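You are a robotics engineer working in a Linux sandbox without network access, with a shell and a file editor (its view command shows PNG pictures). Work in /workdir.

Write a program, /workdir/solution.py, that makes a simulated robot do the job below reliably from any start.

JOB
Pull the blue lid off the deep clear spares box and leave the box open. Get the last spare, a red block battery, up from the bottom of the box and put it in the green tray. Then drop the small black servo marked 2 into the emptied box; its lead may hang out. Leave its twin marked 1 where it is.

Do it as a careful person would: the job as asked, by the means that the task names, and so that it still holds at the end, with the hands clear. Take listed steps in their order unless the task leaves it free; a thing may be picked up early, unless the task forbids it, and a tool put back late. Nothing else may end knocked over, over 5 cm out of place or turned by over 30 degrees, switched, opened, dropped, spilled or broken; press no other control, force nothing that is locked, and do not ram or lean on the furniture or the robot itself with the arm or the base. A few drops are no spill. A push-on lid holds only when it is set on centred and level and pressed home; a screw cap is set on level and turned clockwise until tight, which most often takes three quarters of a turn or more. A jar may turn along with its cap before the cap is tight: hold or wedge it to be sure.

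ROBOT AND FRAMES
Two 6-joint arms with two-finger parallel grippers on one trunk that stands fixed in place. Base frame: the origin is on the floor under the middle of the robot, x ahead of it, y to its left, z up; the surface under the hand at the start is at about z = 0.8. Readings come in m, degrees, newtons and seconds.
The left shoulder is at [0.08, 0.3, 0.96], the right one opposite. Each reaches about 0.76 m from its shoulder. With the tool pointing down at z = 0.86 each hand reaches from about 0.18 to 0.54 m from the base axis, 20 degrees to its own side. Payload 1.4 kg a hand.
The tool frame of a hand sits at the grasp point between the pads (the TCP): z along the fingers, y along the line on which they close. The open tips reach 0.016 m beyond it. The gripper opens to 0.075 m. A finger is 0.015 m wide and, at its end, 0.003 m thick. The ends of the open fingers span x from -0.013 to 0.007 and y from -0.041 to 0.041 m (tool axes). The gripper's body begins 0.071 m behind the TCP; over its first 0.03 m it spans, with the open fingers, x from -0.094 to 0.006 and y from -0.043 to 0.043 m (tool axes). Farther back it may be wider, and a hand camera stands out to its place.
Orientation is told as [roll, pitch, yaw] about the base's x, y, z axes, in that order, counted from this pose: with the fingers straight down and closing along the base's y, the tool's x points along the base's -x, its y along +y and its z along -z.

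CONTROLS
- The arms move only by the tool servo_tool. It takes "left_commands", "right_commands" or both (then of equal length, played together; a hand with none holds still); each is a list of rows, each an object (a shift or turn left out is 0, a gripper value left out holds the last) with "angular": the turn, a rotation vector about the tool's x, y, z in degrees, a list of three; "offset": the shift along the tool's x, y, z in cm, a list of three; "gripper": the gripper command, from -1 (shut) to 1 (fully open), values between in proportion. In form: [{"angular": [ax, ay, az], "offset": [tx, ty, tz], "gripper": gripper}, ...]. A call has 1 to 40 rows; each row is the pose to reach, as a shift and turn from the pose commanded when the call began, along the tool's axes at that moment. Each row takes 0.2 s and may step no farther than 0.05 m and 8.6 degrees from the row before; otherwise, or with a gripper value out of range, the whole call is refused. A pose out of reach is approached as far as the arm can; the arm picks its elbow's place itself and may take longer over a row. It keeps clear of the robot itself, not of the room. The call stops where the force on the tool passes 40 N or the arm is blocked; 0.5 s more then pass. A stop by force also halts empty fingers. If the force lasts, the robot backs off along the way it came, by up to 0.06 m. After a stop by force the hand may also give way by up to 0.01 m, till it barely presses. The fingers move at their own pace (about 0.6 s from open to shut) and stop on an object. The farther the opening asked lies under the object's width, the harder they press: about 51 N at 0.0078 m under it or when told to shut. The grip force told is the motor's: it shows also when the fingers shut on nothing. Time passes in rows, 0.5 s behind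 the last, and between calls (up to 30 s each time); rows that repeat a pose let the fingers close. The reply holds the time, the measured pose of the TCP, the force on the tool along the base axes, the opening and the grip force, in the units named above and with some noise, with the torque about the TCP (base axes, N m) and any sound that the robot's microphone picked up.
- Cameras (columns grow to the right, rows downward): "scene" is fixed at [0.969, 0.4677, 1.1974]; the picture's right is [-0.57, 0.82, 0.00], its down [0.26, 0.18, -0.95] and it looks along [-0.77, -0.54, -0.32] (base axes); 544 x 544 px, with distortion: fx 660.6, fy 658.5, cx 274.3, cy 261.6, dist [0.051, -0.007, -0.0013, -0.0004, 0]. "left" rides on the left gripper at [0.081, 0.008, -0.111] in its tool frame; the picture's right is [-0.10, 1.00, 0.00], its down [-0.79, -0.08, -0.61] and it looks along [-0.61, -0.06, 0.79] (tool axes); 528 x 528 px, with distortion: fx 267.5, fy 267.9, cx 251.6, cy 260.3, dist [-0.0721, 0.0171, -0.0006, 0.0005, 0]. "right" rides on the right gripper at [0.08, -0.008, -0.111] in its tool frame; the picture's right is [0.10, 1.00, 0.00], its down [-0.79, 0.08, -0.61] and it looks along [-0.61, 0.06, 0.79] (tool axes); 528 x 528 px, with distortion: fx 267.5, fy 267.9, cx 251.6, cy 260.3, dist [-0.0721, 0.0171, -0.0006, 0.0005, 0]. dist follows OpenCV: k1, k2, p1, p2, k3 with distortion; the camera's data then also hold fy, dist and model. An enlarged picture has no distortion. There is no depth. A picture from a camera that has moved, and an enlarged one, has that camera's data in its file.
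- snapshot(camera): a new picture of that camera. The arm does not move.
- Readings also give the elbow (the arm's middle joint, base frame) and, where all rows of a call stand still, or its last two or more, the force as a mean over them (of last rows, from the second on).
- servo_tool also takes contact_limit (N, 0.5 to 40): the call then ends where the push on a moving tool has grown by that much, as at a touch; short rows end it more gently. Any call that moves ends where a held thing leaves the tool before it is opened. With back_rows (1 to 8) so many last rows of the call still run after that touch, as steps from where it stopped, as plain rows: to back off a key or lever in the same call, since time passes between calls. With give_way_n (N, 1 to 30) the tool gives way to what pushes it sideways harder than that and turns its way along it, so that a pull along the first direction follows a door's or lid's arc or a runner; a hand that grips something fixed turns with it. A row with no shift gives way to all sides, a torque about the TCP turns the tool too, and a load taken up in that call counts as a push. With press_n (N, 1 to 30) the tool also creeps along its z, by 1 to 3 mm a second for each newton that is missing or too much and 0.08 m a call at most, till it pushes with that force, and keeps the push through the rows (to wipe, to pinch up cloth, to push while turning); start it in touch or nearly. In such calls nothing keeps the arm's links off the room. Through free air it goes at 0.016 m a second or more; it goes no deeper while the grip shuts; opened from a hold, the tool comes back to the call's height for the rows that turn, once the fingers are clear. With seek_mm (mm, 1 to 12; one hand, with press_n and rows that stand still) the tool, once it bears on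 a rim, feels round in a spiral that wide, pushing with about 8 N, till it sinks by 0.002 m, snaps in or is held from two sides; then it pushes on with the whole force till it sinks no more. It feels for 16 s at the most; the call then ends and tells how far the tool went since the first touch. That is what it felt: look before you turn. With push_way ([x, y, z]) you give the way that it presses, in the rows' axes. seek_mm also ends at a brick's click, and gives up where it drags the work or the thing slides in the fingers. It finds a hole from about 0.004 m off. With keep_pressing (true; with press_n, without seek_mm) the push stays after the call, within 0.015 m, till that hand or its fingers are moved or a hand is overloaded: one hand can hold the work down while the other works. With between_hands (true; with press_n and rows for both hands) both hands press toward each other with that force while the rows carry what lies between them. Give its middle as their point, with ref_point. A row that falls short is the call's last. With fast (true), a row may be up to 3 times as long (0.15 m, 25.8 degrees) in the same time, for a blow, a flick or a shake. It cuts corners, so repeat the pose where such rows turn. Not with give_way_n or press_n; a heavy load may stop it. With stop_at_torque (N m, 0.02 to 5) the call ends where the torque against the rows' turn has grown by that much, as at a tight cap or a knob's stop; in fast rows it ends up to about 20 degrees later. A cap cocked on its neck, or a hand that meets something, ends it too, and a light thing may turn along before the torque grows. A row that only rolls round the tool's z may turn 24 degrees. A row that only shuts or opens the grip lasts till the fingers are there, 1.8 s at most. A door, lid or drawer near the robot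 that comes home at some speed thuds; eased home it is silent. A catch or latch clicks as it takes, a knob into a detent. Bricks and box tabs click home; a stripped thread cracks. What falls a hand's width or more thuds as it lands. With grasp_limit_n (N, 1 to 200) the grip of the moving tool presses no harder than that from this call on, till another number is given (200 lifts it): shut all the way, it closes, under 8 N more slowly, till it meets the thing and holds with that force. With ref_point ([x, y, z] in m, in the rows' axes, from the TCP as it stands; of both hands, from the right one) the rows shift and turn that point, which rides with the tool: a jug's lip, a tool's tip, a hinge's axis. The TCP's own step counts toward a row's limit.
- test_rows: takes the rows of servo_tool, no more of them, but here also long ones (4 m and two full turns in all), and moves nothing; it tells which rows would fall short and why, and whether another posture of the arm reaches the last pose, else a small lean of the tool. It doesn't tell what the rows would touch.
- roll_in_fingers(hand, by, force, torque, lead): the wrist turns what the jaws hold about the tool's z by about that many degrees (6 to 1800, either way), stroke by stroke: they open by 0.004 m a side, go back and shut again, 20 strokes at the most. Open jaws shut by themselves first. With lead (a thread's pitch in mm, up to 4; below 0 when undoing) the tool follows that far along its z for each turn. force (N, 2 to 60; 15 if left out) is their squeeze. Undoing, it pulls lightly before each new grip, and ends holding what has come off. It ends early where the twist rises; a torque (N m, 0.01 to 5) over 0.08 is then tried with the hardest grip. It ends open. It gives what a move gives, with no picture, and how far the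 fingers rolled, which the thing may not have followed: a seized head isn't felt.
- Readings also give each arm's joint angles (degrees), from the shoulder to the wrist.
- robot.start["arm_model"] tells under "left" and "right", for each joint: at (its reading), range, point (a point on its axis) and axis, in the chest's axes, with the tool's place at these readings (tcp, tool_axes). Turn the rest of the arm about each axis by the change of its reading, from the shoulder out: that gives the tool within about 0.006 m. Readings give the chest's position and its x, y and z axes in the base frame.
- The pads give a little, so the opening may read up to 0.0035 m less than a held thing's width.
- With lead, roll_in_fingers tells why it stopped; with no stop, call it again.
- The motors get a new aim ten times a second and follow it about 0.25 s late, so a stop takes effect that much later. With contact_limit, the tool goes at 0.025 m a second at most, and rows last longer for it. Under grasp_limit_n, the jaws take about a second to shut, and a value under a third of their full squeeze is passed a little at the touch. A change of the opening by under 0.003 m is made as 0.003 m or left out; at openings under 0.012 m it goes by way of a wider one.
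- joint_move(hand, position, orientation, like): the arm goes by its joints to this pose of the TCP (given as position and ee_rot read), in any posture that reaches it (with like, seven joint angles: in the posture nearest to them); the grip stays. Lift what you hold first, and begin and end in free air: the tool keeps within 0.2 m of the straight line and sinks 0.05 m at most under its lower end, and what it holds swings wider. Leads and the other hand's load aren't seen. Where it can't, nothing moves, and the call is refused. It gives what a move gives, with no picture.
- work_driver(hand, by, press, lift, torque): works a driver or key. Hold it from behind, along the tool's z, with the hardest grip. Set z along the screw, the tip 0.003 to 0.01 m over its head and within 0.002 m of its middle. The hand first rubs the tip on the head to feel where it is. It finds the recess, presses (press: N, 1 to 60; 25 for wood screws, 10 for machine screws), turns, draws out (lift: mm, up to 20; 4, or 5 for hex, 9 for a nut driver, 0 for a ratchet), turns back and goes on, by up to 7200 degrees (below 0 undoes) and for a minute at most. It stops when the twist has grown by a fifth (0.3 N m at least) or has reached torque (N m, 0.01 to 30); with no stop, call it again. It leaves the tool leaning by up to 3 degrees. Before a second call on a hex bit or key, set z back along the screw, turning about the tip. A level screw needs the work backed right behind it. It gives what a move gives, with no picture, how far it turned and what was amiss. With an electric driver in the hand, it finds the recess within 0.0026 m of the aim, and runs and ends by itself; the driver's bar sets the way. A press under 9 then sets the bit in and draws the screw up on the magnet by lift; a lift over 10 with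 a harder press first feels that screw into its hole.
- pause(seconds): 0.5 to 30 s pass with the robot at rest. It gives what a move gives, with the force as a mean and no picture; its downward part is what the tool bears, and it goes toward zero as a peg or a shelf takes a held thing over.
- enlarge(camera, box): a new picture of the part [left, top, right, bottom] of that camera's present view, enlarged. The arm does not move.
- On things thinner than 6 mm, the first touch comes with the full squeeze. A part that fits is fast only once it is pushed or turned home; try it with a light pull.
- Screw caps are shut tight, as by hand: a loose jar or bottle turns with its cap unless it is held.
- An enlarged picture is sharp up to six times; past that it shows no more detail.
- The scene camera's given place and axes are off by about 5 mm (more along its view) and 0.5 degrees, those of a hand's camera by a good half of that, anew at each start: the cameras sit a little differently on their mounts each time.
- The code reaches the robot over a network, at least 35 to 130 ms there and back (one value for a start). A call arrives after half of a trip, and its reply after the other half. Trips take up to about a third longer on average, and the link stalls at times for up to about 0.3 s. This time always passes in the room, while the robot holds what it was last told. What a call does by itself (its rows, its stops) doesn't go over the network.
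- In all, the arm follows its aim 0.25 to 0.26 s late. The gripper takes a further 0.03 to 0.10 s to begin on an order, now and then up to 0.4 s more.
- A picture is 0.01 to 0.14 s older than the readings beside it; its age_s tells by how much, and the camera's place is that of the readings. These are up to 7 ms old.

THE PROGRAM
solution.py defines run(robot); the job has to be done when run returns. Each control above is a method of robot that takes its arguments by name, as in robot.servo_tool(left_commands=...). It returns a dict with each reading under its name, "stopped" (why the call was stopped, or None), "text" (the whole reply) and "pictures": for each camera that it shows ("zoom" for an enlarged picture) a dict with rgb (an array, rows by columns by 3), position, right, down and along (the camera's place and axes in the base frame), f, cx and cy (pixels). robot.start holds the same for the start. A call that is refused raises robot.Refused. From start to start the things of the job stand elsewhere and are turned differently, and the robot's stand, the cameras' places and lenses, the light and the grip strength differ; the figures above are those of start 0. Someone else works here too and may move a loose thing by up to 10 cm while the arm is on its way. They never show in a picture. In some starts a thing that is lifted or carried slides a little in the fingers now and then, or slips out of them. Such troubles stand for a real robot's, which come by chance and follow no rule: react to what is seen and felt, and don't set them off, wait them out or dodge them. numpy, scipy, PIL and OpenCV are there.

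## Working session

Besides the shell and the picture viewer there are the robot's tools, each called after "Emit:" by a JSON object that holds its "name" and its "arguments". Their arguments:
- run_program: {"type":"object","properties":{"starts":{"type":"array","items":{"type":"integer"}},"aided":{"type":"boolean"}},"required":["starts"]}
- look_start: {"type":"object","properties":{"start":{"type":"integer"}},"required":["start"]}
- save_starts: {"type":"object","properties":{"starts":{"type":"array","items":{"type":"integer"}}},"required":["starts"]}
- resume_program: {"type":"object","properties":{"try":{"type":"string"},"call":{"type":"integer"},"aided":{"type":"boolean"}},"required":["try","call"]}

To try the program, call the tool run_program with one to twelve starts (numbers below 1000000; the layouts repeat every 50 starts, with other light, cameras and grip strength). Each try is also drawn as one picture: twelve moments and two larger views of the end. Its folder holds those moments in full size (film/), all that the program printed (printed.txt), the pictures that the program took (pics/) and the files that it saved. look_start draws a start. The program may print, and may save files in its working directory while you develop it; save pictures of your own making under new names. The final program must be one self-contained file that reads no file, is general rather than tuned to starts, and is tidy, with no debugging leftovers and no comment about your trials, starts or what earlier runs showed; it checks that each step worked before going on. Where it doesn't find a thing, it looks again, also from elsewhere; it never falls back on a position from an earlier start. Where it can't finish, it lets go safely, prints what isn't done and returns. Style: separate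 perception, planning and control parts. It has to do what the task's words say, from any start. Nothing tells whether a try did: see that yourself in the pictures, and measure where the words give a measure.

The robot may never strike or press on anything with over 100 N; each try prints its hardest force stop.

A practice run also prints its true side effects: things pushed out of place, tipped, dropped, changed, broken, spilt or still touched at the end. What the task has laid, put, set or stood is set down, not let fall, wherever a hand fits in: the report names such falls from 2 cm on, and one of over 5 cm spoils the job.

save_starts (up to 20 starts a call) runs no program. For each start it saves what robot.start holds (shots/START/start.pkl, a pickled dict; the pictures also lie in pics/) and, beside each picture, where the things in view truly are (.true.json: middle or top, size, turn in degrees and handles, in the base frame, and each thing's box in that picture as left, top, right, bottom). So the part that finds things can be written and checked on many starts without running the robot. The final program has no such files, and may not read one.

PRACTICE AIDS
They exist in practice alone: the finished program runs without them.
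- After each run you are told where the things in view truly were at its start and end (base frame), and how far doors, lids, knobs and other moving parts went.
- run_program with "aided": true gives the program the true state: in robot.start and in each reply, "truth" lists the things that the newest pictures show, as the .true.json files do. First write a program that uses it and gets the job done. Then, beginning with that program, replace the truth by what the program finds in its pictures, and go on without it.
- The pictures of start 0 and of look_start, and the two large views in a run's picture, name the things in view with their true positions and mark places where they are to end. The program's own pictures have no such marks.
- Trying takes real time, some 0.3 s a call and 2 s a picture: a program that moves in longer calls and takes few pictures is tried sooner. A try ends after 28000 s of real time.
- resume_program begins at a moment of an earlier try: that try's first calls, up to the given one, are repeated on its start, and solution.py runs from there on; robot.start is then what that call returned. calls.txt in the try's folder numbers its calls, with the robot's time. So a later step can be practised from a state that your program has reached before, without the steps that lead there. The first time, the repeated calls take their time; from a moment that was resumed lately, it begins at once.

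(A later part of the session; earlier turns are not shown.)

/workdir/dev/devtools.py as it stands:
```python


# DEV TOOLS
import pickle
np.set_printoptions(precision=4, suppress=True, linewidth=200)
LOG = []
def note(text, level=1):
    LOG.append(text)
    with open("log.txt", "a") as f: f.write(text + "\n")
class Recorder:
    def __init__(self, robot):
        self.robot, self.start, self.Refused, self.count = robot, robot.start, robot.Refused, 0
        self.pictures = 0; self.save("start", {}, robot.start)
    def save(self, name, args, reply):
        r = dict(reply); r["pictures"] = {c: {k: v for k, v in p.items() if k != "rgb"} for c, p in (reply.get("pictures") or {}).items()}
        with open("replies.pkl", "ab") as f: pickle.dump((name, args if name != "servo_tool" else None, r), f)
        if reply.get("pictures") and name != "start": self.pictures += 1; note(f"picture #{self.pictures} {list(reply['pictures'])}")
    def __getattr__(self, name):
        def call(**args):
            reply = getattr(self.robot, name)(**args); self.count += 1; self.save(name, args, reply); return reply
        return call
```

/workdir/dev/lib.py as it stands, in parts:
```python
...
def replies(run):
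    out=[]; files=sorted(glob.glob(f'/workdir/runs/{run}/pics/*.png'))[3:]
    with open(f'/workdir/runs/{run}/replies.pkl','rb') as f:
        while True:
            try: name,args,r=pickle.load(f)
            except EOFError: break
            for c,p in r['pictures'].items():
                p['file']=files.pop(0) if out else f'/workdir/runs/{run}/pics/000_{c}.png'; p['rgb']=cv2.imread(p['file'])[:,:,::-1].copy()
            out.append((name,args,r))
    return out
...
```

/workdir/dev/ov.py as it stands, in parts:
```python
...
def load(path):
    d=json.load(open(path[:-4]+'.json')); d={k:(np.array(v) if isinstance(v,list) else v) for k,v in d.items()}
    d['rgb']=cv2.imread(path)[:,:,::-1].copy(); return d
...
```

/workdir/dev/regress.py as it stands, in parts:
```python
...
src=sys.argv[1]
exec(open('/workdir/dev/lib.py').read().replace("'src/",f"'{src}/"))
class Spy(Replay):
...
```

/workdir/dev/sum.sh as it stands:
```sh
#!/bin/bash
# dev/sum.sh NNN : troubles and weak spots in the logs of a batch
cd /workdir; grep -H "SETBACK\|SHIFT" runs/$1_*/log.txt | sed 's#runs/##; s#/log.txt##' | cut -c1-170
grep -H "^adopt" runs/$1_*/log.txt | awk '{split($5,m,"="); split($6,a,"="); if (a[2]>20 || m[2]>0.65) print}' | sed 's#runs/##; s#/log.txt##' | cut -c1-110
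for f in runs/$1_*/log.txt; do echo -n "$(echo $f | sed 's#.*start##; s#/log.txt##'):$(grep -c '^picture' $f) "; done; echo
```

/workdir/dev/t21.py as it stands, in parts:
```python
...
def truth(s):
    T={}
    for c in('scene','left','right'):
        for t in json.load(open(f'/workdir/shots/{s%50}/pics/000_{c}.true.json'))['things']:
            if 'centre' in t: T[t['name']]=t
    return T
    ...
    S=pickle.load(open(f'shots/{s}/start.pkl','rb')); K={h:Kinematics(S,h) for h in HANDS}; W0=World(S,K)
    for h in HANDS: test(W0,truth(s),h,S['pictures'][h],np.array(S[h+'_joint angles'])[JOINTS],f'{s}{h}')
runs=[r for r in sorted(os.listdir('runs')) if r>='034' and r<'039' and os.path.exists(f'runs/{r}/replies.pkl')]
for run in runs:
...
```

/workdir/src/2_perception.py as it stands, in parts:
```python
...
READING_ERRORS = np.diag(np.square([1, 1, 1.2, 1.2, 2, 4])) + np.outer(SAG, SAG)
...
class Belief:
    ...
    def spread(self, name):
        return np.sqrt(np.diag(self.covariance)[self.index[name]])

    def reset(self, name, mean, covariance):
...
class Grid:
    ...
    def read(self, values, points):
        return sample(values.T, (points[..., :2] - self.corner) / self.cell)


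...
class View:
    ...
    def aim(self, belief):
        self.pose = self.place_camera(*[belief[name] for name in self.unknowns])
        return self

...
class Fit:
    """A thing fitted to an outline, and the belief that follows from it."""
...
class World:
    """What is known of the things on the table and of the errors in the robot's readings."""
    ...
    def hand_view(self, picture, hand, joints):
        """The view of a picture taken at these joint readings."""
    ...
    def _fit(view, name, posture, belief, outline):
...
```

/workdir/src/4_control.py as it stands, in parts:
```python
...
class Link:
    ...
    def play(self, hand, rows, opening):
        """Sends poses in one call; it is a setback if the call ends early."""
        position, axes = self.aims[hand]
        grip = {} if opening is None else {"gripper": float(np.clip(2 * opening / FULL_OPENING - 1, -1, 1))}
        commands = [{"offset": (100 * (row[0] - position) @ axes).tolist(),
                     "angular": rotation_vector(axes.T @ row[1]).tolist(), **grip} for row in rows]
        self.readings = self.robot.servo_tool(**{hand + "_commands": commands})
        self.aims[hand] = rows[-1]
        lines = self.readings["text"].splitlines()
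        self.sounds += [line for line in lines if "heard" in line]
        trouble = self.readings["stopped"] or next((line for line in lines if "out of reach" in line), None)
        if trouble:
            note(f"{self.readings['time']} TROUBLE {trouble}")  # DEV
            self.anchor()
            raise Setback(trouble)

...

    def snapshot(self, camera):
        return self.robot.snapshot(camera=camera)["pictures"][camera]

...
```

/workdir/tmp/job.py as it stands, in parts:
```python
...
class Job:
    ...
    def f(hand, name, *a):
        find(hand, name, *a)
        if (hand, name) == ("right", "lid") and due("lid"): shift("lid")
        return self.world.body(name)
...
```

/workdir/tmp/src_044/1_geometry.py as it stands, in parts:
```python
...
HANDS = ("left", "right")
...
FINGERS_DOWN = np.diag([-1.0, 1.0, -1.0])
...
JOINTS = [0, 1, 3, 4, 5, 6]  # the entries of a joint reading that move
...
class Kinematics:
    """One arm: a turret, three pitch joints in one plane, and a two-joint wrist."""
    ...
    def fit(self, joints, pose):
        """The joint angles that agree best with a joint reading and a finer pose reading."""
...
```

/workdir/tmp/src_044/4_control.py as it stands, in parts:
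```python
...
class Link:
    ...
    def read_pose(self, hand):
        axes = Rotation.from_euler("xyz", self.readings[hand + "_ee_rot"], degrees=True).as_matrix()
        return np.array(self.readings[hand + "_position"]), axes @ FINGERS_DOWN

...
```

Emit:
{"name": "run_program", "arguments": {"starts": [2000,2001,2003,2004,2005,2006,2007,2009,2012,2013], "aided": false}}

```text
start 2000: the program ran to its end; ended at 273 s after 145 calls; force stops 0; side effects: none; picture: runs/045_start2000/film.png
truly, at the start (base frame, m): spares box middle [0.38, -0.15, 0.83], turned -90.0 degrees; block battery middle [0.38, -0.18, 0.828], turned -90.0 degrees; passed parts tray top [0.386, 0.12, 0.803], turned 52.0 degrees; number two micro servo middle [0.635, 0.048, 0.806], turned -39.0 degrees; lid middle [0.38, -0.15, 0.859], turned -90.0 degrees; brass standoff middle [0.547, 0.333, 0.802], turned -50.0 degrees; wire offcut middle [0.55, -0.361, 0.801], turned -80.0 degrees; passed parts tray middle [0.386, 0.12, 0.811], turned 52.0 degrees; small nylon gear middle [0.58, 0.27, 0.804], turned -90.0 degrees; wire offcut middle [0.585, -0.381, 0.801], turned -30.0 degrees; splitter board middle [0.565, -0.175, 0.804], turned -102.0 degrees; splitter board middle [0.64, -0.25, 0.804], turned -82.0 degrees; power bank middle [0.561, 0.087, 0.807], turned -84.0 degrees; big speed controller middle [0.635, 0.129, 0.805], turned -63.0 degrees; motor wire middle [0.621, 0.089, 0.803]; capacitor wire middle [0.636, 0.106, 0.803]
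truly, at the end (base frame, m): spares box middle [0.38, -0.139, 0.83], turned -90.0 degrees; block battery middle [0.382, 0.122, 0.828], turned -131.0 degrees; passed parts tray top [0.386, 0.12, 0.803], turned 52.0 degrees; number two micro servo middle [0.385, -0.124, 0.812], turned 7.0 degrees; lid middle [0.414, 0.364, 0.808], turned -59.0 degrees; brass standoff middle [0.547, 0.333, 0.802], turned -50.0 degrees; servo lead middle [0.418, -0.187, 0.841]; small nylon gear middle [0.58, 0.27, 0.804], turned -90.0 degrees; passed parts tray middle [0.386, 0.12, 0.811], turned 52.0 degrees; soldering iron middle [0.673, -0.48, 0.84], turned -90.0 degrees; number two servo plug middle [0.484, -0.159, 0.806], turned 9.0 degrees; number two servo shaft middle [0.389, -0.108, 0.808], turned to 20.0 degrees (shut -90.0, open 90.0); iron cord middle [0.641, -0.582, 0.808]; splitter board middle [0.565, -0.175, 0.804], turned -102.0 degrees; iron stand middle [0.68, -0.48, 0.825], turned -90.0 degrees; splitter board middle [0.64, -0.25, 0.804], turned -82.0 degrees
truly, parts that move: sweep button slides from 0 (shut) to 2 (open) mm: -0 at the start, -0 to -0 on the way, -0 at the end; number two servo shaft turns from -90 (shut) to 90 (open) degrees: 20 at the start, 20 to 20 on the way, 20 at the end; centre button slides from 0 (shut) to 2 (open) mm: -0 at the start, -0 to -0 on the way, -0 at the end; tester power switch turns from 0 (shut) to 24 (open) degrees: -0 at the start, -0 to -0 on the way, -0 at the end; big controller brake switch slides from 0 (shut) to 2 (open) mm: 0 at the start, 0 to 0 on the way, -0 at the end; number one servo shaft turns from -90 (shut) to 90 (open) degrees: -35 at the start, -35 to -35 on the way, -35 at the end
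The job is done.

start 2001: the program ran to its end; ended at 248 s after 138 calls; force stops 0; side effects: none; picture: runs/045_start2001/film.png
truly, at the start (base frame, m): spares box middle [0.43, -0.2, 0.83], turned -90.0 degrees; block battery middle [0.43, -0.23, 0.828], turned -90.0 degrees; passed parts tray top [0.445, 0.119, 0.803], turned 142.0 degrees; number two micro servo middle [0.685, -0.002, 0.806], turned -39.0 degrees; lid middle [0.43, -0.2, 0.859], turned -90.0 degrees; passed parts tray middle [0.445, 0.119, 0.811], turned 142.0 degrees; brass standoff middle [0.597, 0.283, 0.802], turned -50.0 degrees; servo holder middle [0.635, 0.36, 0.808], turned -90.0 degrees; small nylon gear middle [0.63, 0.22, 0.804], turned -90.0 degrees; battery pack middle [0.635, 0.5, 0.829], turned -80.0 degrees; splitter board middle [0.615, -0.225, 0.804], turned -102.0 degrees; battery pack middle [0.608, 0.558, 0.807], turned -104.0 degrees; power bank middle [0.611, 0.037, 0.807], turned -84.0 degrees; big speed controller middle [0.685, 0.079, 0.805], turned -63.0 degrees; sweep button middle [0.766, 0.315, 0.83], slid to -0.0 (shut 0.0, open 0.002); cable tie middle [0.616, -0.085, 0.802], turned 91.0 degrees
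truly, at the end (base frame, m): spares box middle [0.429, -0.192, 0.83], turned -90.0 degrees; block battery middle [0.448, 0.123, 0.828], turned -68.0 degrees; passed parts tray top [0.445, 0.119, 0.803], turned 142.0 degrees; number two micro servo middle [0.427, -0.194, 0.815], turned -29.0 degrees; servo lead middle [0.433, -0.245, 0.854]; lid middle [0.486, 0.357, 0.808], turned -61.0 degrees; number two servo plug middle [0.502, -0.239, 0.806], turned -11.0 degrees; number two servo shaft middle [0.438, -0.184, 0.807], turned to 20.0 degrees (shut -90.0, open 90.0); wire offcut middle [0.6, -0.411, 0.801], turned -80.0 degrees; battery pack middle [0.635, 0.5, 0.829], turned -80.0 degrees; battery pack middle [0.608, 0.558, 0.807], turned -104.0 degrees; brass standoff middle [0.597, 0.283, 0.802], turned -50.0 degrees; servo holder middle [0.635, 0.36, 0.808], turned -90.0 degrees; splitter board middle [0.615, -0.225, 0.804], turned -102.0 degrees; passed parts tray middle [0.445, 0.119, 0.811], turned 142.0 degrees; soldering iron middle [0.723, -0.53, 0.84], turned -90.0 degrees
truly, parts that move: sweep button slides from 0 (shut) to 2 (open) mm: -0 at the start, -0 to -0 on the way, -0 at the end; centre button slides from 0 (shut) to 2 (open) mm: -0 at the start, -0 to -0 on the way, -0 at the end; number two servo shaft turns from -90 (shut) to 90 (open) degrees: 20 at the start, 20 to 20 on the way, 20 at the end; parts scale tare button slides from 0 (shut) to 2 (open) mm: -0 at the start, -0 to -0 on the way, -0 at the end; tester power switch turns from 0 (shut) to 24 (open) degrees: -0 at the start, -0 to -0 on the way, -0 at the end; pulse knob turns from 0 (shut) to 270 (open) degrees: 67.5 at the start, 67.5 to 67.5 on the way, 67.5 at the end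; big controller brake switch slides from 0 (shut) to 2 (open) mm: 0 at the start, 0 to 0 on the way, 0 at the end; number one servo shaft turns from -90 (shut) to 90 (open) degrees: -35 at the start, -35 to -35 on the way, -35 at the end
The job is done.

start 2003: the program ran to its end; ended at 309 s after 169 calls; force stops 0; side effects: none; picture: runs/045_start2003/film.png
truly, at the start (base frame, m): spares box middle [0.38, -0.15, 0.83], turned -90.0 degrees; block battery middle [0.38, -0.18, 0.828], turned -90.0 degrees; passed parts tray top [0.336, 0.088, 0.803], turned -179.0 degrees; number two micro servo middle [0.635, 0.048, 0.806], turned -39.0 degrees; lid middle [0.38, -0.15, 0.859], turned -90.0 degrees; brass standoff middle [0.547, 0.333, 0.802], turned -50.0 degrees; wire offcut middle [0.55, -0.361, 0.801], turned -80.0 degrees; small nylon gear middle [0.58, 0.27, 0.804], turned -90.0 degrees; splitter board middle [0.565, -0.175, 0.804], turned -102.0 degrees; servo holder middle [0.585, 0.41, 0.808], turned -90.0 degrees; passed parts tray middle [0.336, 0.088, 0.811], turned -179.0 degrees; splitter board middle [0.64, -0.25, 0.804], turned -82.0 degrees; power bank middle [0.561, 0.087, 0.807], turned -84.0 degrees; big speed controller middle [0.635, 0.129, 0.805], turned -63.0 degrees; soldering iron middle [0.673, -0.48, 0.84], turned -90.0 degrees; battery pack middle [0.585, 0.55, 0.829], turned -80.0 degrees
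truly, at the end (base frame, m): spares box middle [0.379, -0.14, 0.83], turned -90.0 degrees; block battery middle [0.334, 0.086, 0.828], turned -158.0 degrees; passed parts tray top [0.336, 0.088, 0.803], turned -179.0 degrees; number two micro servo middle [0.384, -0.138, 0.813], turned -14.0 degrees; servo lead middle [0.397, -0.197, 0.831]; lid middle [0.465, 0.254, 0.808], turned -60.0 degrees; brass standoff middle [0.547, 0.333, 0.802], turned -50.0 degrees; servo holder middle [0.585, 0.41, 0.808], turned -90.0 degrees; number two servo plug middle [0.458, -0.155, 0.803], turned 9.0 degrees; battery pack middle [0.585, 0.55, 0.829], turned -80.0 degrees; soldering iron middle [0.673, -0.48, 0.84], turned -90.0 degrees; number two servo shaft middle [0.392, -0.124, 0.808], turned to 18.7 degrees (shut -90.0, open 90.0); battery pack middle [0.558, 0.608, 0.807], turned -104.0 degrees; small nylon gear middle [0.58, 0.27, 0.804], turned -90.0 degrees; splitter board middle [0.565, -0.175, 0.804], turned -102.0 degrees; splitter board middle [0.64, -0.25, 0.804], turned -82.0 degrees
truly, parts that move: sweep button slides from 0 (shut) to 2 (open) mm: -0 at the start, -0 to -0 on the way, -0 at the end; number two servo shaft turns from -90 (shut) to 90 (open) degrees: 20 at the start, 18.7 to 20 on the way, 18.7 at the end; centre button slides from 0 (shut) to 2 (open) mm: -0 at the start, -0 to -0 on the way, -0 at the end; pulse knob turns from 0 (shut) to 270 (open) degrees: 67.5 at the start, 67.5 to 67.5 on the way, 67.5 at the end; big controller brake switch slides from 0 (shut) to 2 (open) mm: 0 at the start, 0 to 0 on the way, 0 at the end; number one servo shaft turns from -90 (shut) to 90 (open) degrees: -35 at the start, -35 to -35 on the way,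 -35 at the end
Setback: stopped in row 9 (left hand): the held thing left the tool; the commanded pose is now the measured one.
The job is done.

start 2004: the program ran to its end; ended at 315 s after 173 calls; force stops 0; side effects: none; picture: runs/045_start2004/film.png
truly, at the start (base frame, m): spares box middle [0.43, -0.2, 0.83], turned -90.0 degrees; block battery middle [0.43, -0.23, 0.828], turned -90.0 degrees; passed parts tray top [0.485, 0.043, 0.803], turned -74.0 degrees; number two micro servo middle [0.685, -0.002, 0.806], turned -39.0 degrees; lid middle [0.43, -0.2, 0.859], turned -90.0 degrees; brass standoff middle [0.597, 0.283, 0.802], turned -50.0 degrees; servo holder middle [0.635, 0.36, 0.808], turned -90.0 degrees; small nylon gear middle [0.63, 0.22, 0.804], turned -90.0 degrees; passed parts tray middle [0.485, 0.043, 0.811], turned -74.0 degrees; battery pack middle [0.635, 0.5, 0.829], turned -80.0 degrees; splitter board middle [0.615, -0.225, 0.804], turned -102.0 degrees; battery pack middle [0.608, 0.558, 0.807], turned -104.0 degrees; power bank middle [0.611, 0.037, 0.807], turned -84.0 degrees; big speed controller middle [0.685, 0.079, 0.805], turned -63.0 degrees; sweep button middle [0.766, 0.315, 0.83], slid to -0.0 (shut 0.0, open 0.002); cable tie middle [0.616, -0.085, 0.802], turned 91.0 degrees
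truly, at the end (base frame, m): spares box middle [0.428, -0.19, 0.83], turned -90.0 degrees; block battery middle [0.487, 0.043, 0.828], turned -136.0 degrees; passed parts tray top [0.485, 0.043, 0.803], turned -74.0 degrees; number two micro servo middle [0.427, -0.176, 0.813], turned -15.0 degrees; servo lead middle [0.444, -0.238, 0.848]; lid middle [0.441, 0.276, 0.808], turned -60.0 degrees; number two servo plug middle [0.514, -0.227, 0.806], turned -7.0 degrees; number two servo shaft middle [0.436, -0.163, 0.808], turned to 20.0 degrees (shut -90.0, open 90.0); wire offcut middle [0.6, -0.411, 0.801], turned -80.0 degrees; brass standoff middle [0.597, 0.283, 0.802], turned -50.0 degrees; battery pack middle [0.635, 0.5, 0.829], turned -80.0 degrees; splitter board middle [0.615, -0.225, 0.804], turned -102.0 degrees; battery pack middle [0.608, 0.558, 0.807], turned -104.0 degrees; servo holder middle [0.635, 0.36, 0.808], turned -90.0 degrees; soldering iron middle [0.723, -0.53, 0.84], turned -90.0 degrees; splitter board middle [0.69, -0.3, 0.804], turned -82.0 degrees
truly, parts that move: sweep button slides from 0 (shut) to 2 (open) mm: -0 at the start, -0 to -0 on the way, -0 at the end; centre button slides from 0 (shut) to 2 (open) mm: -0 at the start, -0 to -0 on the way, -0 at the end; number two servo shaft turns from -90 (shut) to 90 (open) degrees: 20 at the start, 20 to 20 on the way, 20 at the end; big controller brake switch slides from 0 (shut) to 2 (open) mm: 0 at the start, 0 to 0 on the way, 0 at the end; number one servo shaft turns from -90 (shut) to 90 (open) degrees: -35 at the start, -35 to -35 on the way, -35 at the end
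Setback: the fingers have missed the servo.
The job is done.

start 2005: the program ran to its end; ended at 266 s after 147 calls; force stops 0; side effects: none; picture: runs/045_start2005/film.png
truly, at the start (base frame, m): spares box middle [0.43, -0.2, 0.83], turned -90.0 degrees; block battery middle [0.43, -0.23, 0.828], turned -90.0 degrees; passed parts tray top [0.377, 0.026, 0.803], turned 50.0 degrees; number two micro servo middle [0.685, -0.002, 0.806], turned -39.0 degrees; lid middle [0.43, -0.2, 0.859], turned -90.0 degrees; brass standoff middle [0.597, 0.283, 0.802], turned -50.0 degrees; servo holder middle [0.635, 0.36, 0.808], turned -90.0 degrees; small nylon gear middle [0.63, 0.22, 0.804], turned -90.0 degrees; passed parts tray middle [0.377, 0.026, 0.811], turned 50.0 degrees; battery pack middle [0.635, 0.5, 0.829], turned -80.0 degrees; splitter board middle [0.615, -0.225, 0.804], turned -102.0 degrees; battery pack middle [0.608, 0.558, 0.807], turned -104.0 degrees; power bank middle [0.611, 0.037, 0.807], turned -84.0 degrees; big speed controller middle [0.685, 0.079, 0.805], turned -63.0 degrees; sweep button middle [0.766, 0.315, 0.83], slid to -0.0 (shut 0.0, open 0.002); cable tie middle [0.616, -0.085, 0.802], turned 91.0 degrees
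truly, at the end (base frame, m): spares box middle [0.427, -0.189, 0.83], turned -89.0 degrees; block battery middle [0.373, 0.022, 0.828], turned -138.0 degrees; passed parts tray top [0.377, 0.026, 0.803], turned 50.0 degrees; number two micro servo middle [0.43, -0.168, 0.815], turned -105.0 degrees; number two servo plug middle [0.472, -0.209, 0.863], turned -46.0 degrees; servo lead middle [0.4, -0.177, 0.857]; number two servo shaft middle [0.443, -0.177, 0.807], turned to 20.0 degrees (shut -90.0, open 90.0); lid middle [0.51, 0.196, 0.808], turned -60.0 degrees; brass standoff middle [0.597, 0.283, 0.802], turned -50.0 degrees; splitter board middle [0.615, -0.225, 0.804], turned -102.0 degrees; soldering iron middle [0.723, -0.53, 0.84], turned -90.0 degrees; splitter board middle [0.69, -0.3, 0.804], turned -82.0 degrees; small nylon gear middle [0.63, 0.22, 0.804], turned -90.0 degrees; passed parts tray middle [0.377, 0.026, 0.811], turned 50.0 degrees; iron stand middle [0.73, -0.53, 0.825], turned -90.0 degrees; iron cord middle [0.691, -0.632, 0.808]
truly, parts that move: sweep button slides from 0 (shut) to 2 (open) mm: -0 at the start, -0 to -0 on the way, -0 at the end; number two servo shaft turns from -90 (shut) to 90 (open) degrees: 20 at the start, 20 to 20 on the way, 20 at the end; big controller brake switch slides from 0 (shut) to 2 (open) mm: 0 at the start, 0 to 0 on the way, 0 at the end; number one servo shaft turns from -90 (shut) to 90 (open) degrees: -35 at the start, -35 to -35 on the way, -35 at the end
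The job is done.

start 2006: the program ran to its end; ended at 278 s after 142 calls; force stops 0; side effects: none; picture: runs/045_start2006/film.png
truly, at the start (base frame, m): spares box middle [0.38, -0.15, 0.83], turned -90.0 degrees; block battery middle [0.38, -0.18, 0.828], turned -90.0 degrees; passed parts tray top [0.293, 0.039, 0.803], turned 82.0 degrees; number two micro servo middle [0.635, 0.048, 0.806], turned -39.0 degrees; lid middle [0.38, -0.15, 0.859], turned -90.0 degrees; brass standoff middle [0.547, 0.333, 0.802], turned -50.0 degrees; wire offcut middle [0.55, -0.361, 0.801], turned -80.0 degrees; small nylon gear middle [0.58, 0.27, 0.804], turned -90.0 degrees; wire offcut middle [0.585, -0.381, 0.801], turned -30.0 degrees; splitter board middle [0.565, -0.175, 0.804], turned -102.0 degrees; servo holder middle [0.585, 0.41, 0.808], turned -90.0 degrees; splitter board middle [0.64, -0.25, 0.804], turned -82.0 degrees; power bank middle [0.561, 0.087, 0.807], turned -84.0 degrees; passed parts tray middle [0.293, 0.039, 0.811], turned 82.0 degrees; big speed controller middle [0.635, 0.129, 0.805], turned -63.0 degrees; soldering iron middle [0.673, -0.48, 0.84], turned -90.0 degrees
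truly, at the end (base frame, m): spares box middle [0.381, -0.138, 0.83], turned -90.0 degrees; block battery middle [0.288, 0.038, 0.828], turned -169.0 degrees; passed parts tray top [0.293, 0.039, 0.803], turned 82.0 degrees; number two micro servo middle [0.379, -0.137, 0.813], turned -9.0 degrees; servo lead middle [0.397, -0.196, 0.832]; lid middle [0.42, 0.204, 0.808], turned -60.0 degrees; servo holder middle [0.585, 0.41, 0.808], turned -90.0 degrees; wire offcut middle [0.585, -0.381, 0.801], turned -30.0 degrees; number two servo plug middle [0.462, -0.155, 0.803], turned 6.0 degrees; number two servo shaft middle [0.387, -0.123, 0.808], turned to 20.0 degrees (shut -90.0, open 90.0); small nylon gear middle [0.58, 0.27, 0.804], turned -90.0 degrees; soldering iron middle [0.673, -0.48, 0.84], turned -90.0 degrees; splitter board middle [0.565, -0.175, 0.804], turned -102.0 degrees; splitter board middle [0.64, -0.25, 0.804], turned -82.0 degrees; iron cord middle [0.641, -0.582, 0.808]; iron stand middle [0.68, -0.48, 0.825], turned -90.0 degrees
truly, parts that move: sweep button slides from 0 (shut) to 2 (open) mm: -0 at the start, -0 to -0 on the way, -0 at the end; number two servo shaft turns from -90 (shut) to 90 (open) degrees: 20 at the start, 20 to 20 on the way, 20 at the end; pulse knob turns from 0 (shut) to 270 (open) degrees: 67.5 at the start, 67.5 to 67.5 on the way, 67.5 at the end; tester power switch turns from 0 (shut) to 24 (open) degrees: -0 at the start, -0 to -0 on the way, -0 at the end; centre button slides from 0 (shut) to 2 (open) mm: -0 at the start, -0 to -0 on the way, -0 at the end; big controller brake switch slides from 0 (shut) to 2 (open) mm: 0 at the start, 0 to 0 on the way, 0 at the end; number one servo shaft turns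 from -90 (shut) to 90 (open) degrees: -35 at the start, -35 to -35 on the way, -35 at the end
The job is done.

start 2007: the program ran to its end; ended at 275 s after 155 calls; force stops 0; side effects: none; picture: runs/045_start2007/film.png
truly, at the start (base frame, m): spares box middle [0.38, -0.15, 0.83], turned -90.0 degrees; block battery middle [0.38, -0.18, 0.828], turned -90.0 degrees; passed parts tray top [0.328, 0.035, 0.803], turned 42.0 degrees; number two micro servo middle [0.635, 0.048, 0.806], turned -39.0 degrees; lid middle [0.38, -0.15, 0.859], turned -90.0 degrees; brass standoff middle [0.547, 0.333, 0.802], turned -50.0 degrees; wire offcut middle [0.55, -0.361, 0.801], turned -80.0 degrees; small nylon gear middle [0.58, 0.27, 0.804], turned -90.0 degrees; splitter board middle [0.565, -0.175, 0.804], turned -102.0 degrees; servo holder middle [0.585, 0.41, 0.808], turned -90.0 degrees; splitter board middle [0.64, -0.25, 0.804], turned -82.0 degrees; power bank middle [0.561, 0.087, 0.807], turned -84.0 degrees; passed parts tray middle [0.328, 0.035, 0.811], turned 42.0 degrees; big speed controller middle [0.635, 0.129, 0.805], turned -63.0 degrees; soldering iron middle [0.673, -0.48, 0.84], turned -90.0 degrees; motor wire middle [0.621, 0.089, 0.803]
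truly, at the end (base frame, m): spares box middle [0.38, -0.139, 0.83], turned -90.0 degrees; block battery middle [0.323, 0.034, 0.828], turned -169.0 degrees; passed parts tray top [0.328, 0.035, 0.803], turned 42.0 degrees; number two micro servo middle [0.386, -0.14, 0.813], turned -12.0 degrees; servo lead middle [0.394, -0.197, 0.83]; lid middle [0.434, 0.226, 0.808], turned -60.0 degrees; number two servo plug middle [0.46, -0.161, 0.803], turned 3.0 degrees; number two servo shaft middle [0.394, -0.125, 0.808], turned to 20.5 degrees (shut -90.0, open 90.0); soldering iron middle [0.673, -0.48, 0.84], turned -90.0 degrees; splitter board middle [0.565, -0.175, 0.804], turned -102.0 degrees; splitter board middle [0.64, -0.25, 0.804], turned -82.0 degrees; iron cord middle [0.641, -0.582, 0.808]; iron stand middle [0.68, -0.48, 0.825], turned -90.0 degrees; passed parts tray middle [0.328, 0.035, 0.811], turned 42.0 degrees; power bank middle [0.561, 0.087, 0.807], turned -84.0 degrees
truly, parts that move: sweep button slides from 0 (shut) to 2 (open) mm: -0 at the start, -0 to -0 on the way, -0 at the end; number two servo shaft turns from -90 (shut) to 90 (open) degrees: 20 at the start, 20 to 20.5 on the way, 20.5 at the end; centre button slides from 0 (shut) to 2 (open) mm: -0 at the start, -0 to -0 on the way, -0 at the end; number one servo shaft turns from -90 (shut) to 90 (open) degrees: -35 at the start, -35 to -35 on the way, -35 at the end; big controller brake switch slides from 0 (shut) to 2 (open) mm: 0 at the start, 0 to 0 on the way, 0 at the end
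The job is done.

start 2009: the program ran to its end; ended at 274 s after 142 calls; force stops 0; side effects: none; picture: runs/045_start2009/film.png
truly, at the start (base frame, m): spares box middle [0.38, -0.15, 0.83], turned -90.0 degrees; block battery middle [0.38, -0.18, 0.828], turned -90.0 degrees; passed parts tray top [0.377, 0.021, 0.803], turned 160.0 degrees; number two micro servo middle [0.635, 0.048, 0.806], turned -39.0 degrees; lid middle [0.38, -0.15, 0.859], turned -90.0 degrees; brass standoff middle [0.547, 0.333, 0.802], turned -50.0 degrees; wire offcut middle [0.55, -0.361, 0.801], turned -80.0 degrees; small nylon gear middle [0.58, 0.27, 0.804], turned -90.0 degrees; wire offcut middle [0.585, -0.381, 0.801], turned -30.0 degrees; splitter board middle [0.565, -0.175, 0.804], turned -102.0 degrees; servo holder middle [0.585, 0.41, 0.808], turned -90.0 degrees; splitter board middle [0.64, -0.25, 0.804], turned -82.0 degrees; power bank middle [0.561, 0.087, 0.807], turned -84.0 degrees; passed parts tray middle [0.377, 0.021, 0.811], turned 160.0 degrees; big speed controller middle [0.635, 0.129, 0.805], turned -63.0 degrees; battery pack middle [0.585, 0.55, 0.829], turned -80.0 degrees
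truly, at the end (base frame, m): spares box middle [0.381, -0.14, 0.83], turned -90.0 degrees; block battery middle [0.376, 0.02, 0.828], turned -139.0 degrees; passed parts tray top [0.377, 0.021, 0.803], turned 160.0 degrees; number two micro servo middle [0.387, -0.126, 0.812], turned 7.0 degrees; lid middle [0.407, 0.225, 0.808], turned -60.0 degrees; servo lead middle [0.42, -0.189, 0.841]; wire offcut middle [0.55, -0.361, 0.801], turned -80.0 degrees; number two servo plug middle [0.487, -0.162, 0.806], turned 7.0 degrees; soldering iron middle [0.673, -0.48, 0.84], turned -90.0 degrees; number two servo shaft middle [0.391, -0.109, 0.808], turned to 20.0 degrees (shut -90.0, open 90.0); splitter board middle [0.565, -0.175, 0.804], turned -102.0 degrees; iron cord middle [0.641, -0.582, 0.808]; splitter board middle [0.64, -0.25, 0.804], turned -82.0 degrees; iron stand middle [0.68, -0.48, 0.825], turned -90.0 degrees; passed parts tray middle [0.377, 0.021, 0.811], turned 160.0 degrees; solder reel middle [0.717, -0.339, 0.812], turned -100.0 degrees
truly, parts that move: sweep button slides from 0 (shut) to 2 (open) mm: -0 at the start, -0 to -0 on the way, -0 at the end; number two servo shaft turns from -90 (shut) to 90 (open) degrees: 20 at the start, 20 to 20 on the way, 20 at the end; centre button slides from 0 (shut) to 2 (open) mm: -0 at the start, -0 to -0 on the way, -0 at the end; big controller brake switch slides from 0 (shut) to 2 (open) mm: 0 at the start, 0 to 0 on the way, 0 at the end; number one servo shaft turns from -90 (shut) to 90 (open) degrees: -35 at the start, -35 to -35 on the way, -35 at the end
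The job is done.

start 2012: the program ran to its end; ended at 270 s after 145 calls; force stops 0; side effects: none; picture: runs/045_start2012/film.png
truly, at the start (base frame, m): spares box middle [0.38, -0.15, 0.83], turned -90.0 degrees; block battery middle [0.38, -0.18, 0.828], turned -90.0 degrees; passed parts tray top [0.372, 0.195, 0.803], turned 35.0 degrees; number two micro servo middle [0.635, 0.048, 0.806], turned -39.0 degrees; passed parts tray middle [0.372, 0.195, 0.811], turned 35.0 degrees; lid middle [0.38, -0.15, 0.859], turned -90.0 degrees; brass standoff middle [0.547, 0.333, 0.802], turned -50.0 degrees; wire offcut middle [0.55, -0.361, 0.801], turned -80.0 degrees; small nylon gear middle [0.58, 0.27, 0.804], turned -90.0 degrees; wire offcut middle [0.585, -0.381, 0.801], turned -30.0 degrees; splitter board middle [0.565, -0.175, 0.804], turned -102.0 degrees; servo holder middle [0.585, 0.41, 0.808], turned -90.0 degrees; splitter board middle [0.64, -0.25, 0.804], turned -82.0 degrees; power bank middle [0.561, 0.087, 0.807], turned -84.0 degrees; big speed controller middle [0.635, 0.129, 0.805], turned -63.0 degrees; battery pack middle [0.585, 0.55, 0.829], turned -80.0 degrees
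truly, at the end (base frame, m): spares box middle [0.379, -0.14, 0.83], turned -90.0 degrees; block battery middle [0.377, 0.194, 0.828], turned 2.0 degrees; passed parts tray top [0.372, 0.195, 0.803], turned 35.0 degrees; number two micro servo middle [0.383, -0.139, 0.812], turned -14.0 degrees; lid middle [0.442, 0.426, 0.808], turned -60.0 degrees; servo lead middle [0.391, -0.196, 0.83]; passed parts tray middle [0.372, 0.195, 0.811], turned 35.0 degrees; number two servo plug middle [0.457, -0.161, 0.803], turned 3.0 degrees; number two servo shaft middle [0.392, -0.125, 0.808], turned to 20.0 degrees (shut -90.0, open 90.0); soldering iron middle [0.673, -0.48, 0.84], turned -90.0 degrees; small nylon gear middle [0.58, 0.27, 0.804], turned -90.0 degrees; splitter board middle [0.565, -0.175, 0.804], turned -102.0 degrees; splitter board middle [0.64, -0.25, 0.804], turned -82.0 degrees; iron cord middle [0.641, -0.582, 0.808]; iron stand middle [0.68, -0.48, 0.825], turned -90.0 degrees; power bank middle [0.561, 0.087, 0.807], turned -84.0 degrees
truly, parts that move: sweep button slides from 0 (shut) to 2 (open) mm: -0 at the start, -0 to -0 on the way, -0 at the end; number two servo shaft turns from -90 (shut) to 90 (open) degrees: 20 at the start, 20 to 20 on the way, 20 at the end; centre button slides from 0 (shut) to 2 (open) mm: -0 at the start, -0 to -0 on the way, -0 at the end; tester power switch turns from 0 (shut) to 24 (open) degrees: -0 at the start, -0 to -0 on the way, -0 at the end; number one servo shaft turns from -90 (shut) to 90 (open) degrees: -35 at the start, -35 to -35 on the way, -35 at the end; big controller brake switch slides from 0 (shut) to 2 (open) mm: 0 at the start, 0 to 0 on the way, 0 at the end
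The job is done.

start 2013: the program ran to its end; ended at 281 s after 150 calls; force stops 0; side effects: none; picture: runs/045_start2013/film.png
truly, at the start (base frame, m): spares box middle [0.43, -0.1, 0.83], turned -90.0 degrees; block battery middle [0.43, -0.13, 0.828], turned -90.0 degrees; passed parts tray top [0.446, 0.115, 0.803], turned 81.0 degrees; number two micro servo middle [0.685, 0.098, 0.806], turned -39.0 degrees; lid middle [0.43, -0.1, 0.859], turned -90.0 degrees; passed parts tray middle [0.446, 0.115, 0.811], turned 81.0 degrees; wire offcut middle [0.6, -0.311, 0.801], turned -80.0 degrees; brass standoff middle [0.597, 0.383, 0.802], turned -50.0 degrees; power bank middle [0.611, 0.137, 0.807], turned -84.0 degrees; splitter board middle [0.615, -0.125, 0.804], turned -102.0 degrees; big speed controller middle [0.685, 0.179, 0.805], turned -63.0 degrees; splitter board middle [0.69, -0.2, 0.804], turned -82.0 degrees; motor wire middle [0.671, 0.139, 0.803]; motor wire middle [0.677, 0.141, 0.804]; capacitor wire middle [0.686, 0.156, 0.803]; battery lead middle [0.724, 0.177, 0.802]
truly, at the end (base frame, m): spares box middle [0.429, -0.09, 0.83], turned -89.0 degrees; block battery middle [0.444, 0.12, 0.828], turned -91.0 degrees; passed parts tray top [0.446, 0.115, 0.803], turned 81.0 degrees; number two micro servo middle [0.433, -0.093, 0.813], turned -1.0 degrees; lid middle [0.441, 0.347, 0.808], turned -60.0 degrees; servo lead middle [0.456, -0.147, 0.834]; wire offcut middle [0.6, -0.311, 0.801], turned -80.0 degrees; passed parts tray middle [0.446, 0.115, 0.811], turned 81.0 degrees; soldering iron middle [0.723, -0.43, 0.84], turned -90.0 degrees; number two servo shaft middle [0.439, -0.078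, 0.808], turned to 20.0 degrees (shut -90.0, open 90.0); power bank middle [0.611, 0.137, 0.807], turned -84.0 degrees; number two servo plug middle [0.516, -0.101, 0.802], turned 14.0 degrees; iron cord middle [0.691, -0.532, 0.808]; big speed controller middle [0.685, 0.179, 0.805], turned -63.0 degrees; iron stand middle [0.73, -0.43, 0.825], turned -90.0 degrees
truly, parts that move: number two servo shaft turns from -90 (shut) to 90 (open) degrees: 20 at the start, 20 to 20 on the way, 20 at the end; sweep button slides from 0 (shut) to 2 (open) mm: -0 at the start, -0 to -0 on the way, -0 at the end; big controller brake switch slides from 0 (shut) to 2 (open) mm: 0 at the start, 0 to 0 on the way, 0 at the end; number one servo shaft turns from -90 (shut) to 90 (open) degrees: -35 at the start, -35 to -35 on the way, -35 at the end
The job is done.
```

```bash
cd /workdir && dev/sum.sh 045; grep -n -B18 -A3 "SETBACK" runs/045_start2004/log.txt | grep -v "label\|picture" | cut -c1-170; echo; grep -n -A32 "SETBACK" runs/045_start2004/log.txt | grep -v "label" | cut -c1-170 | tail -26
```

```text
045_start2001:SHIFT lid [ 0.434 -0.202  0.851 89.425  0.041 -0.011] -> [ 0.423 -0.208  0.851 88.224  0.035  0.03 ]
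045_start2003:SHIFT lid [ 0.384 -0.151  0.851 88.185  0.039  0.016] -> [ 0.374 -0.158  0.851 87.503  0.047  0.062]
045_start2003:SETBACK stopped in row 9 (left hand): the held thing left the tool; the commanded pose is now the measured one
045_start2004:SHIFT lid [ 0.442 -0.198  0.851 89.31   0.004 -0.041] -> [ 0.426 -0.211  0.851 87.402  0.     0.004]
045_start2004:SETBACK the fingers have missed the servo
045_start2004:adopt lid right True misfit=0.13 surprise=36.0 share=1.00 h=0.017 [ 0.4259 -0.2114  0.851  87.40
2000:43 2001:43 2003:54 2004:53 2005:45 2006:44 2007:52 2009:44 2012:43 2013:48 
187-servo grasp right 0.048 cost 10.03 q [ 28.  74.  36.  22. 119.  46.]
188-219.3 l [ 0.6714 -0.015   0.8798] F=[-4.5, 0.6, 1.4] op=0.0378 gf=0.1 q=[ 24.  64.  47.  15.  82. -13.]  
193-adopt servo left True misfit=0.10 surprise=0.3 share=1.00 h=0.012 [  0.691   -0.0263   0.8    -41.3101  -0.0328   0.0076]
196-adopt twin left True misfit=0.14 surprise=2.1 share=1.00 h=0.012 [  0.7443  -0.026    0.8    -41.2387  -0.0233   0.0136]
197-221.0 l [ 0.6795 -0.0187  0.8373] F=[-9.7, 4.0, 1.3] op=0.0378 gf=0.1 q=[ 24.  71.  42.  14.  82. -13.]  
198-222.2 l [ 0.6807 -0.0191  0.8384] F=[9.3, -4.6, -0.2] op=0.0378 gf=0.1 q=[ 24.  71.  41.  14.  82. -13.]  
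199-223.2 l [ 0.6799 -0.0193  0.8352] F=[1.1, -0.3, 1.0] op=0.0378 gf=0.0 q=[ 24.  71.  41.  14.  81. -13.]  
200-225.2 l [ 0.68   -0.0185  0.8261] F=[3.8, -2.6, 4.4] op=0.0378 gf=0.0 q=[ 24.  72.  43.  12.  82. -13.]  
201-226.2 l [ 0.6823 -0.0187  0.8274] F=[-4.8, 2.0, 4.8] op=0.0378 gf=0.0 q=[ 24.  72.  42.  11.  82. -13.]  
202-227.2 l [ 0.6841 -0.0189  0.8286] F=[3.1, -0.8, 6.9] op=0.0378 gf=0.1 q=[ 24.  72.  43.  10.  82. -13.]  
203-229.2 l [ 0.6841 -0.0189  0.8289] F=[2.4, -1.7, 6.5] op=0.0 gf=41.7 q=[ 24.  72.  43.  10.  82. -13.]  
204-231.2 l [ 0.6842 -0.0188  0.8289] F=[4.5, -1.6, 7.1] op=0.038 gf=0.0 q=[ 24.  72.  43.  10.  82. -13.]  
205:SETBACK the fingers have missed the servo
206-234.4 l [ 0.6829 -0.0188  0.9081] F=[5.0, -2.1, -1.5] op=0.038 gf=0.1 q=[ 24.  70.  27.  27.  82. -13.]  
207-240.4 l [0.3304 0.418  0.9693] F=[3.9, 1.4, 1.7] op=0.0751 gf=0.1 q=[-25.   4. 103.  65.  89.  -1.]  
208-244.1 r [ 0.4412 -0.1896  0.9349] F=[-1.4, -2.0, -0.2] op=0.0745 gf=0.0 q=[18. 32. 72. 66. 88.  3.]  

205:SETBACK the fingers have missed the servo
206-234.4 l [ 0.6829 -0.0188  0.9081] F=[5.0, -2.1, -1.5] op=0.038 gf=0.1 q=[ 24.  70.  27.  27.  82. -13.]  
207-240.4 l [0.3304 0.418  0.9693] F=[3.9, 1.4, 1.7] op=0.0751 gf=0.1 q=[-25.   4. 103.  65.  89.  -1.]  
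208-244.1 r [ 0.4412 -0.1896  0.9349] F=[-1.4, -2.0, -0.2] op=0.0745 gf=0.0 q=[18. 32. 72. 66. 88.  3.]  
209-picture #40 ['right']
210-box score 0.97
211-adopt box right True misfit=0.14 surprise=1.9 share=1.00 h=0.061 [ 0.4211 -0.204   0.8    87.9808  0.03   -0.0261]
212-cases [[ 0.682  -0.0351  0.81  ]
213- [ 0.7317 -0.0365  0.81  ]]
214-248.4 r [ 0.3308 -0.4193  0.9697] F=[4.1, -0.8, 2.5] op=0.0745 gf=0.0 q=[-22.   4. 102.  59.  87.  -2.]  
215-253.6 l [ 0.6188 -0.0013  0.9327] F=[-6.1, 4.0, -0.8] op=0.0751 gf=0.1 q=[26. 58. 39. 41. 89.  3.]  
216-picture #41 ['left']
217-picture #42 ['zoom']
220-adopt servo left False misfit=0.04 surprise=0.0 share=1.00 h=0.012 [  0.6865  -0.0251   0.8    -41.3685   0.001    0.001 ]
223-adopt twin left True misfit=0.12 surprise=1.7 share=1.00 h=0.012 [  0.7439  -0.0255   0.8    -41.2806  -0.0258   0.0154]
224-256.4 l [0.6117 0.0456 0.9325] F=[5.9, -2.8, 0.0] op=0.0751 gf=0.1 q=[ 19.  51.  51.  38.  71. -17.]  
225-picture #43 ['left']
226-picture #44 ['zoom']
229-adopt servo left True misfit=0.04 surprise=0.0 share=1.00 h=0.012 [  0.6901  -0.025    0.8    -41.2041  -0.0129   0.0027]
232-adopt twin left True misfit=0.08 surprise=0.8 share=1.00 h=0.012 [  0.7437  -0.0253   0.8001 -41.3802  -0.0282   0.0154]
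233-260.0 l [ 0.3813 -0.1688  0.9569] F=[-2.2, 3.7, -3.3] op=0.0751 gf=0.1 q=[54. 46. 50. 50. 89.  3.]  
234-picture #45 ['left']
235-box score 0.66
236-adopt box left True misfit=0.30 surprise=3.2 share=1.00 h=0.061 [ 0.4212 -0.2034  0.8001 88.0841  0.0382 -0.0539]
237-263.5 l [ 0.6339 -0.008   0.8974] F=[-2.3, 0.9, 1.0] op=0.0751 gf=0.0 q=[26. 56. 53. 23. 90.  3.]  
```

```bash
cd /workdir && cat > dev/t25.py <<'E'
# joint offsets with lid and tray pinned to the truth and a wide prior
exec(open('/workdir/dev/lib.py').read())
runs=[r for r in sorted(os.listdir('runs')) if r>='026' and os.path.exists(f'runs/{r}/replies.pkl')]
try: res=pickle.load(open('tmp/offs.pkl','rb'))
except Exception: res={}
t0=time.time()
for run in runs[::-1]:
    s=int(run.split('start')[1])
    if s in res or run=='038_start48': continue
    if time.time()-t0>540: break
    R=replies(run); S=R[0][2]
    if S['time']>1: continue
    T={}
    for c in('scene','left','right'):
        for t in json.load(open(f'/workdir/shots/{s%50}/pics/000_{c}.true.json'))['things']:
            if 'centre' in t: T[t['name']]=t
    K={h:Kinematics(S,h) for h in HANDS}; W=World(S,K)
    for h in HANDS: W.belief.reset(h,np.zeros(6),4*READING_ERRORS)
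    for name,key in (('lid','lid'),('tray','passed parts tray')):
        p=W.POSTURES[name][0]; W.known[name]=p; W.belief.reset(name,[*T[key]['centre'][:2],p.base,T[key]['yaw'],0,0],np.diag(np.square([.0004,.0004,.0003,.3,.1,.1])))
    def joints(r,h):
        axes = Rotation.from_euler("xyz", r[h + "_ee_rot"], degrees=True).as_matrix()
        return K[h].fit(np.array(r[h+"_joint angles"])[JOINTS],(np.array(r[h+'_position']),axes@FINGERS_DOWN))
    nr=0
    for n,a,r in R[1:]:
        if n=='servo_tool': last=r
        if n=='snapshot':
            h=a['camera']; v=W.hand_view(r['pictures'][h],h,joints(last,h)); nr+=h=='right'
            for name in ('lid','tray'):
                fits=[W._fit(v,name,W.known[name],copy.deepcopy(W.belief),o) for o in W.OUTLINES[name](v.aim(W.belief))]
                fits=[f for f in fits if f.misfit<0.6 and f.share>0.5 and f.surprise<80]
                if fits: W.belief=min(fits,key=Fit.cost).belief
            if nr==3: break
    res[s]=np.array([[W.belief[h],W.belief.spread(h)] for h in HANDS])
pickle.dump(res,open('tmp/offs.pkl','wb'))
v=np.array(list(res.values())); print(len(v))
for i,h in enumerate(HANDS):
    m=v[:,i,0]; print(h,'mean',m.mean(0).round(2),'sd',m.std(0).round(2),'max',np.abs(m).max(0).round(1),'post sd',v[:,i,1].mean(0).round(2))
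    d=np.einsum('ni,ij,nj->n',m,np.linalg.inv(READING_ERRORS),m); o=np.argsort(-d)[:5]; print(' chi2 mean',d.mean().round(1),[(list(res)[k],d[k].round(1),m[k].round(1).tolist()) for k in o])
m=np.vstack([v[:,0,0],v[:,1,0]]); C=m.T@m/len(m); w,U=np.linalg.eigh(C); print(np.sqrt(w).round(2)); print(U.T.round(2)); print('left-right corr',[np.corrcoef(v[:,0,0,k],v[:,1,0,k])[0,1].round(2) for k in range(6)])
E
python3 dev/t25.py | sed 's/np.float64//g'
```

```text
65
left mean [ 0.12 -0.64  0.84 -0.36  0.38  0.05] sd [0.82 1.77 2.07 2.5  1.5  2.01] max [2.7 4.1 4.2 6.5 4.  5.5] post sd [0.2  0.34 0.55 0.43 0.25 0.23]
 chi2 mean 2.2 [(27, (13.2), [2.7, -2.9, 3.4, -4.8, 4.0, -1.7]), (24, (10.4), [-2.4, 2.9, -3.6, 5.0, -3.4, -0.4]), (37, (9.5), [1.7, 1.1, -1.8, 0.4, 3.9, -5.5]), (44, (6.9), [-1.7, 0.2, -0.0, 1.3, -3.5, -1.4]), (29, (5.4), [1.4, -0.8, 0.2, -0.5, 3.2, 3.2])]
right mean [-0.02 -1.07  1.2  -0.86  0.28 -0.31] sd [0.61 2.28 2.81 2.91 1.16 2.42] max [1.4 7.6 9.3 9.  3.  6.4] post sd [0.22 0.41 0.55 0.49 0.25 0.27]
 chi2 mean 1.9 [(10, (6.6), [-0.9, -6.0, 7.9, -6.9, -1.0, 5.1]), (160, (6.5), [-1.0, -5.7, 7.7, -7.0, -1.4, 5.0]), (38, (6.2), [0.4, -7.6, 9.3, -9.0, 0.6, 1.8]), (2001, (4.9), [-1.1, 2.2, -2.5, 3.1, -3.0, -3.7]), (23, (3.9), [0.7, -5.2, 6.2, -6.2, 1.7, 0.4])]
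[0.23 0.24 0.55 1.49 2.12 4.5 ]
[[-0.51 -0.52 -0.63 -0.22  0.17 -0.02]
 [-0.6   0.63  0.16 -0.39  0.25 -0.04]
 [-0.47 -0.28  0.47  0.64  0.26 -0.05]
 [-0.38 -0.03  0.09  0.01 -0.91 -0.09]
 [ 0.1  -0.1   0.09 -0.13  0.06 -0.98]
 [-0.05  0.49 -0.59  0.61 -0.03 -0.19]]
left-right corr [(-0.01), (-0.38), (-0.37), (-0.4), (0.23), (-0.17)]
```

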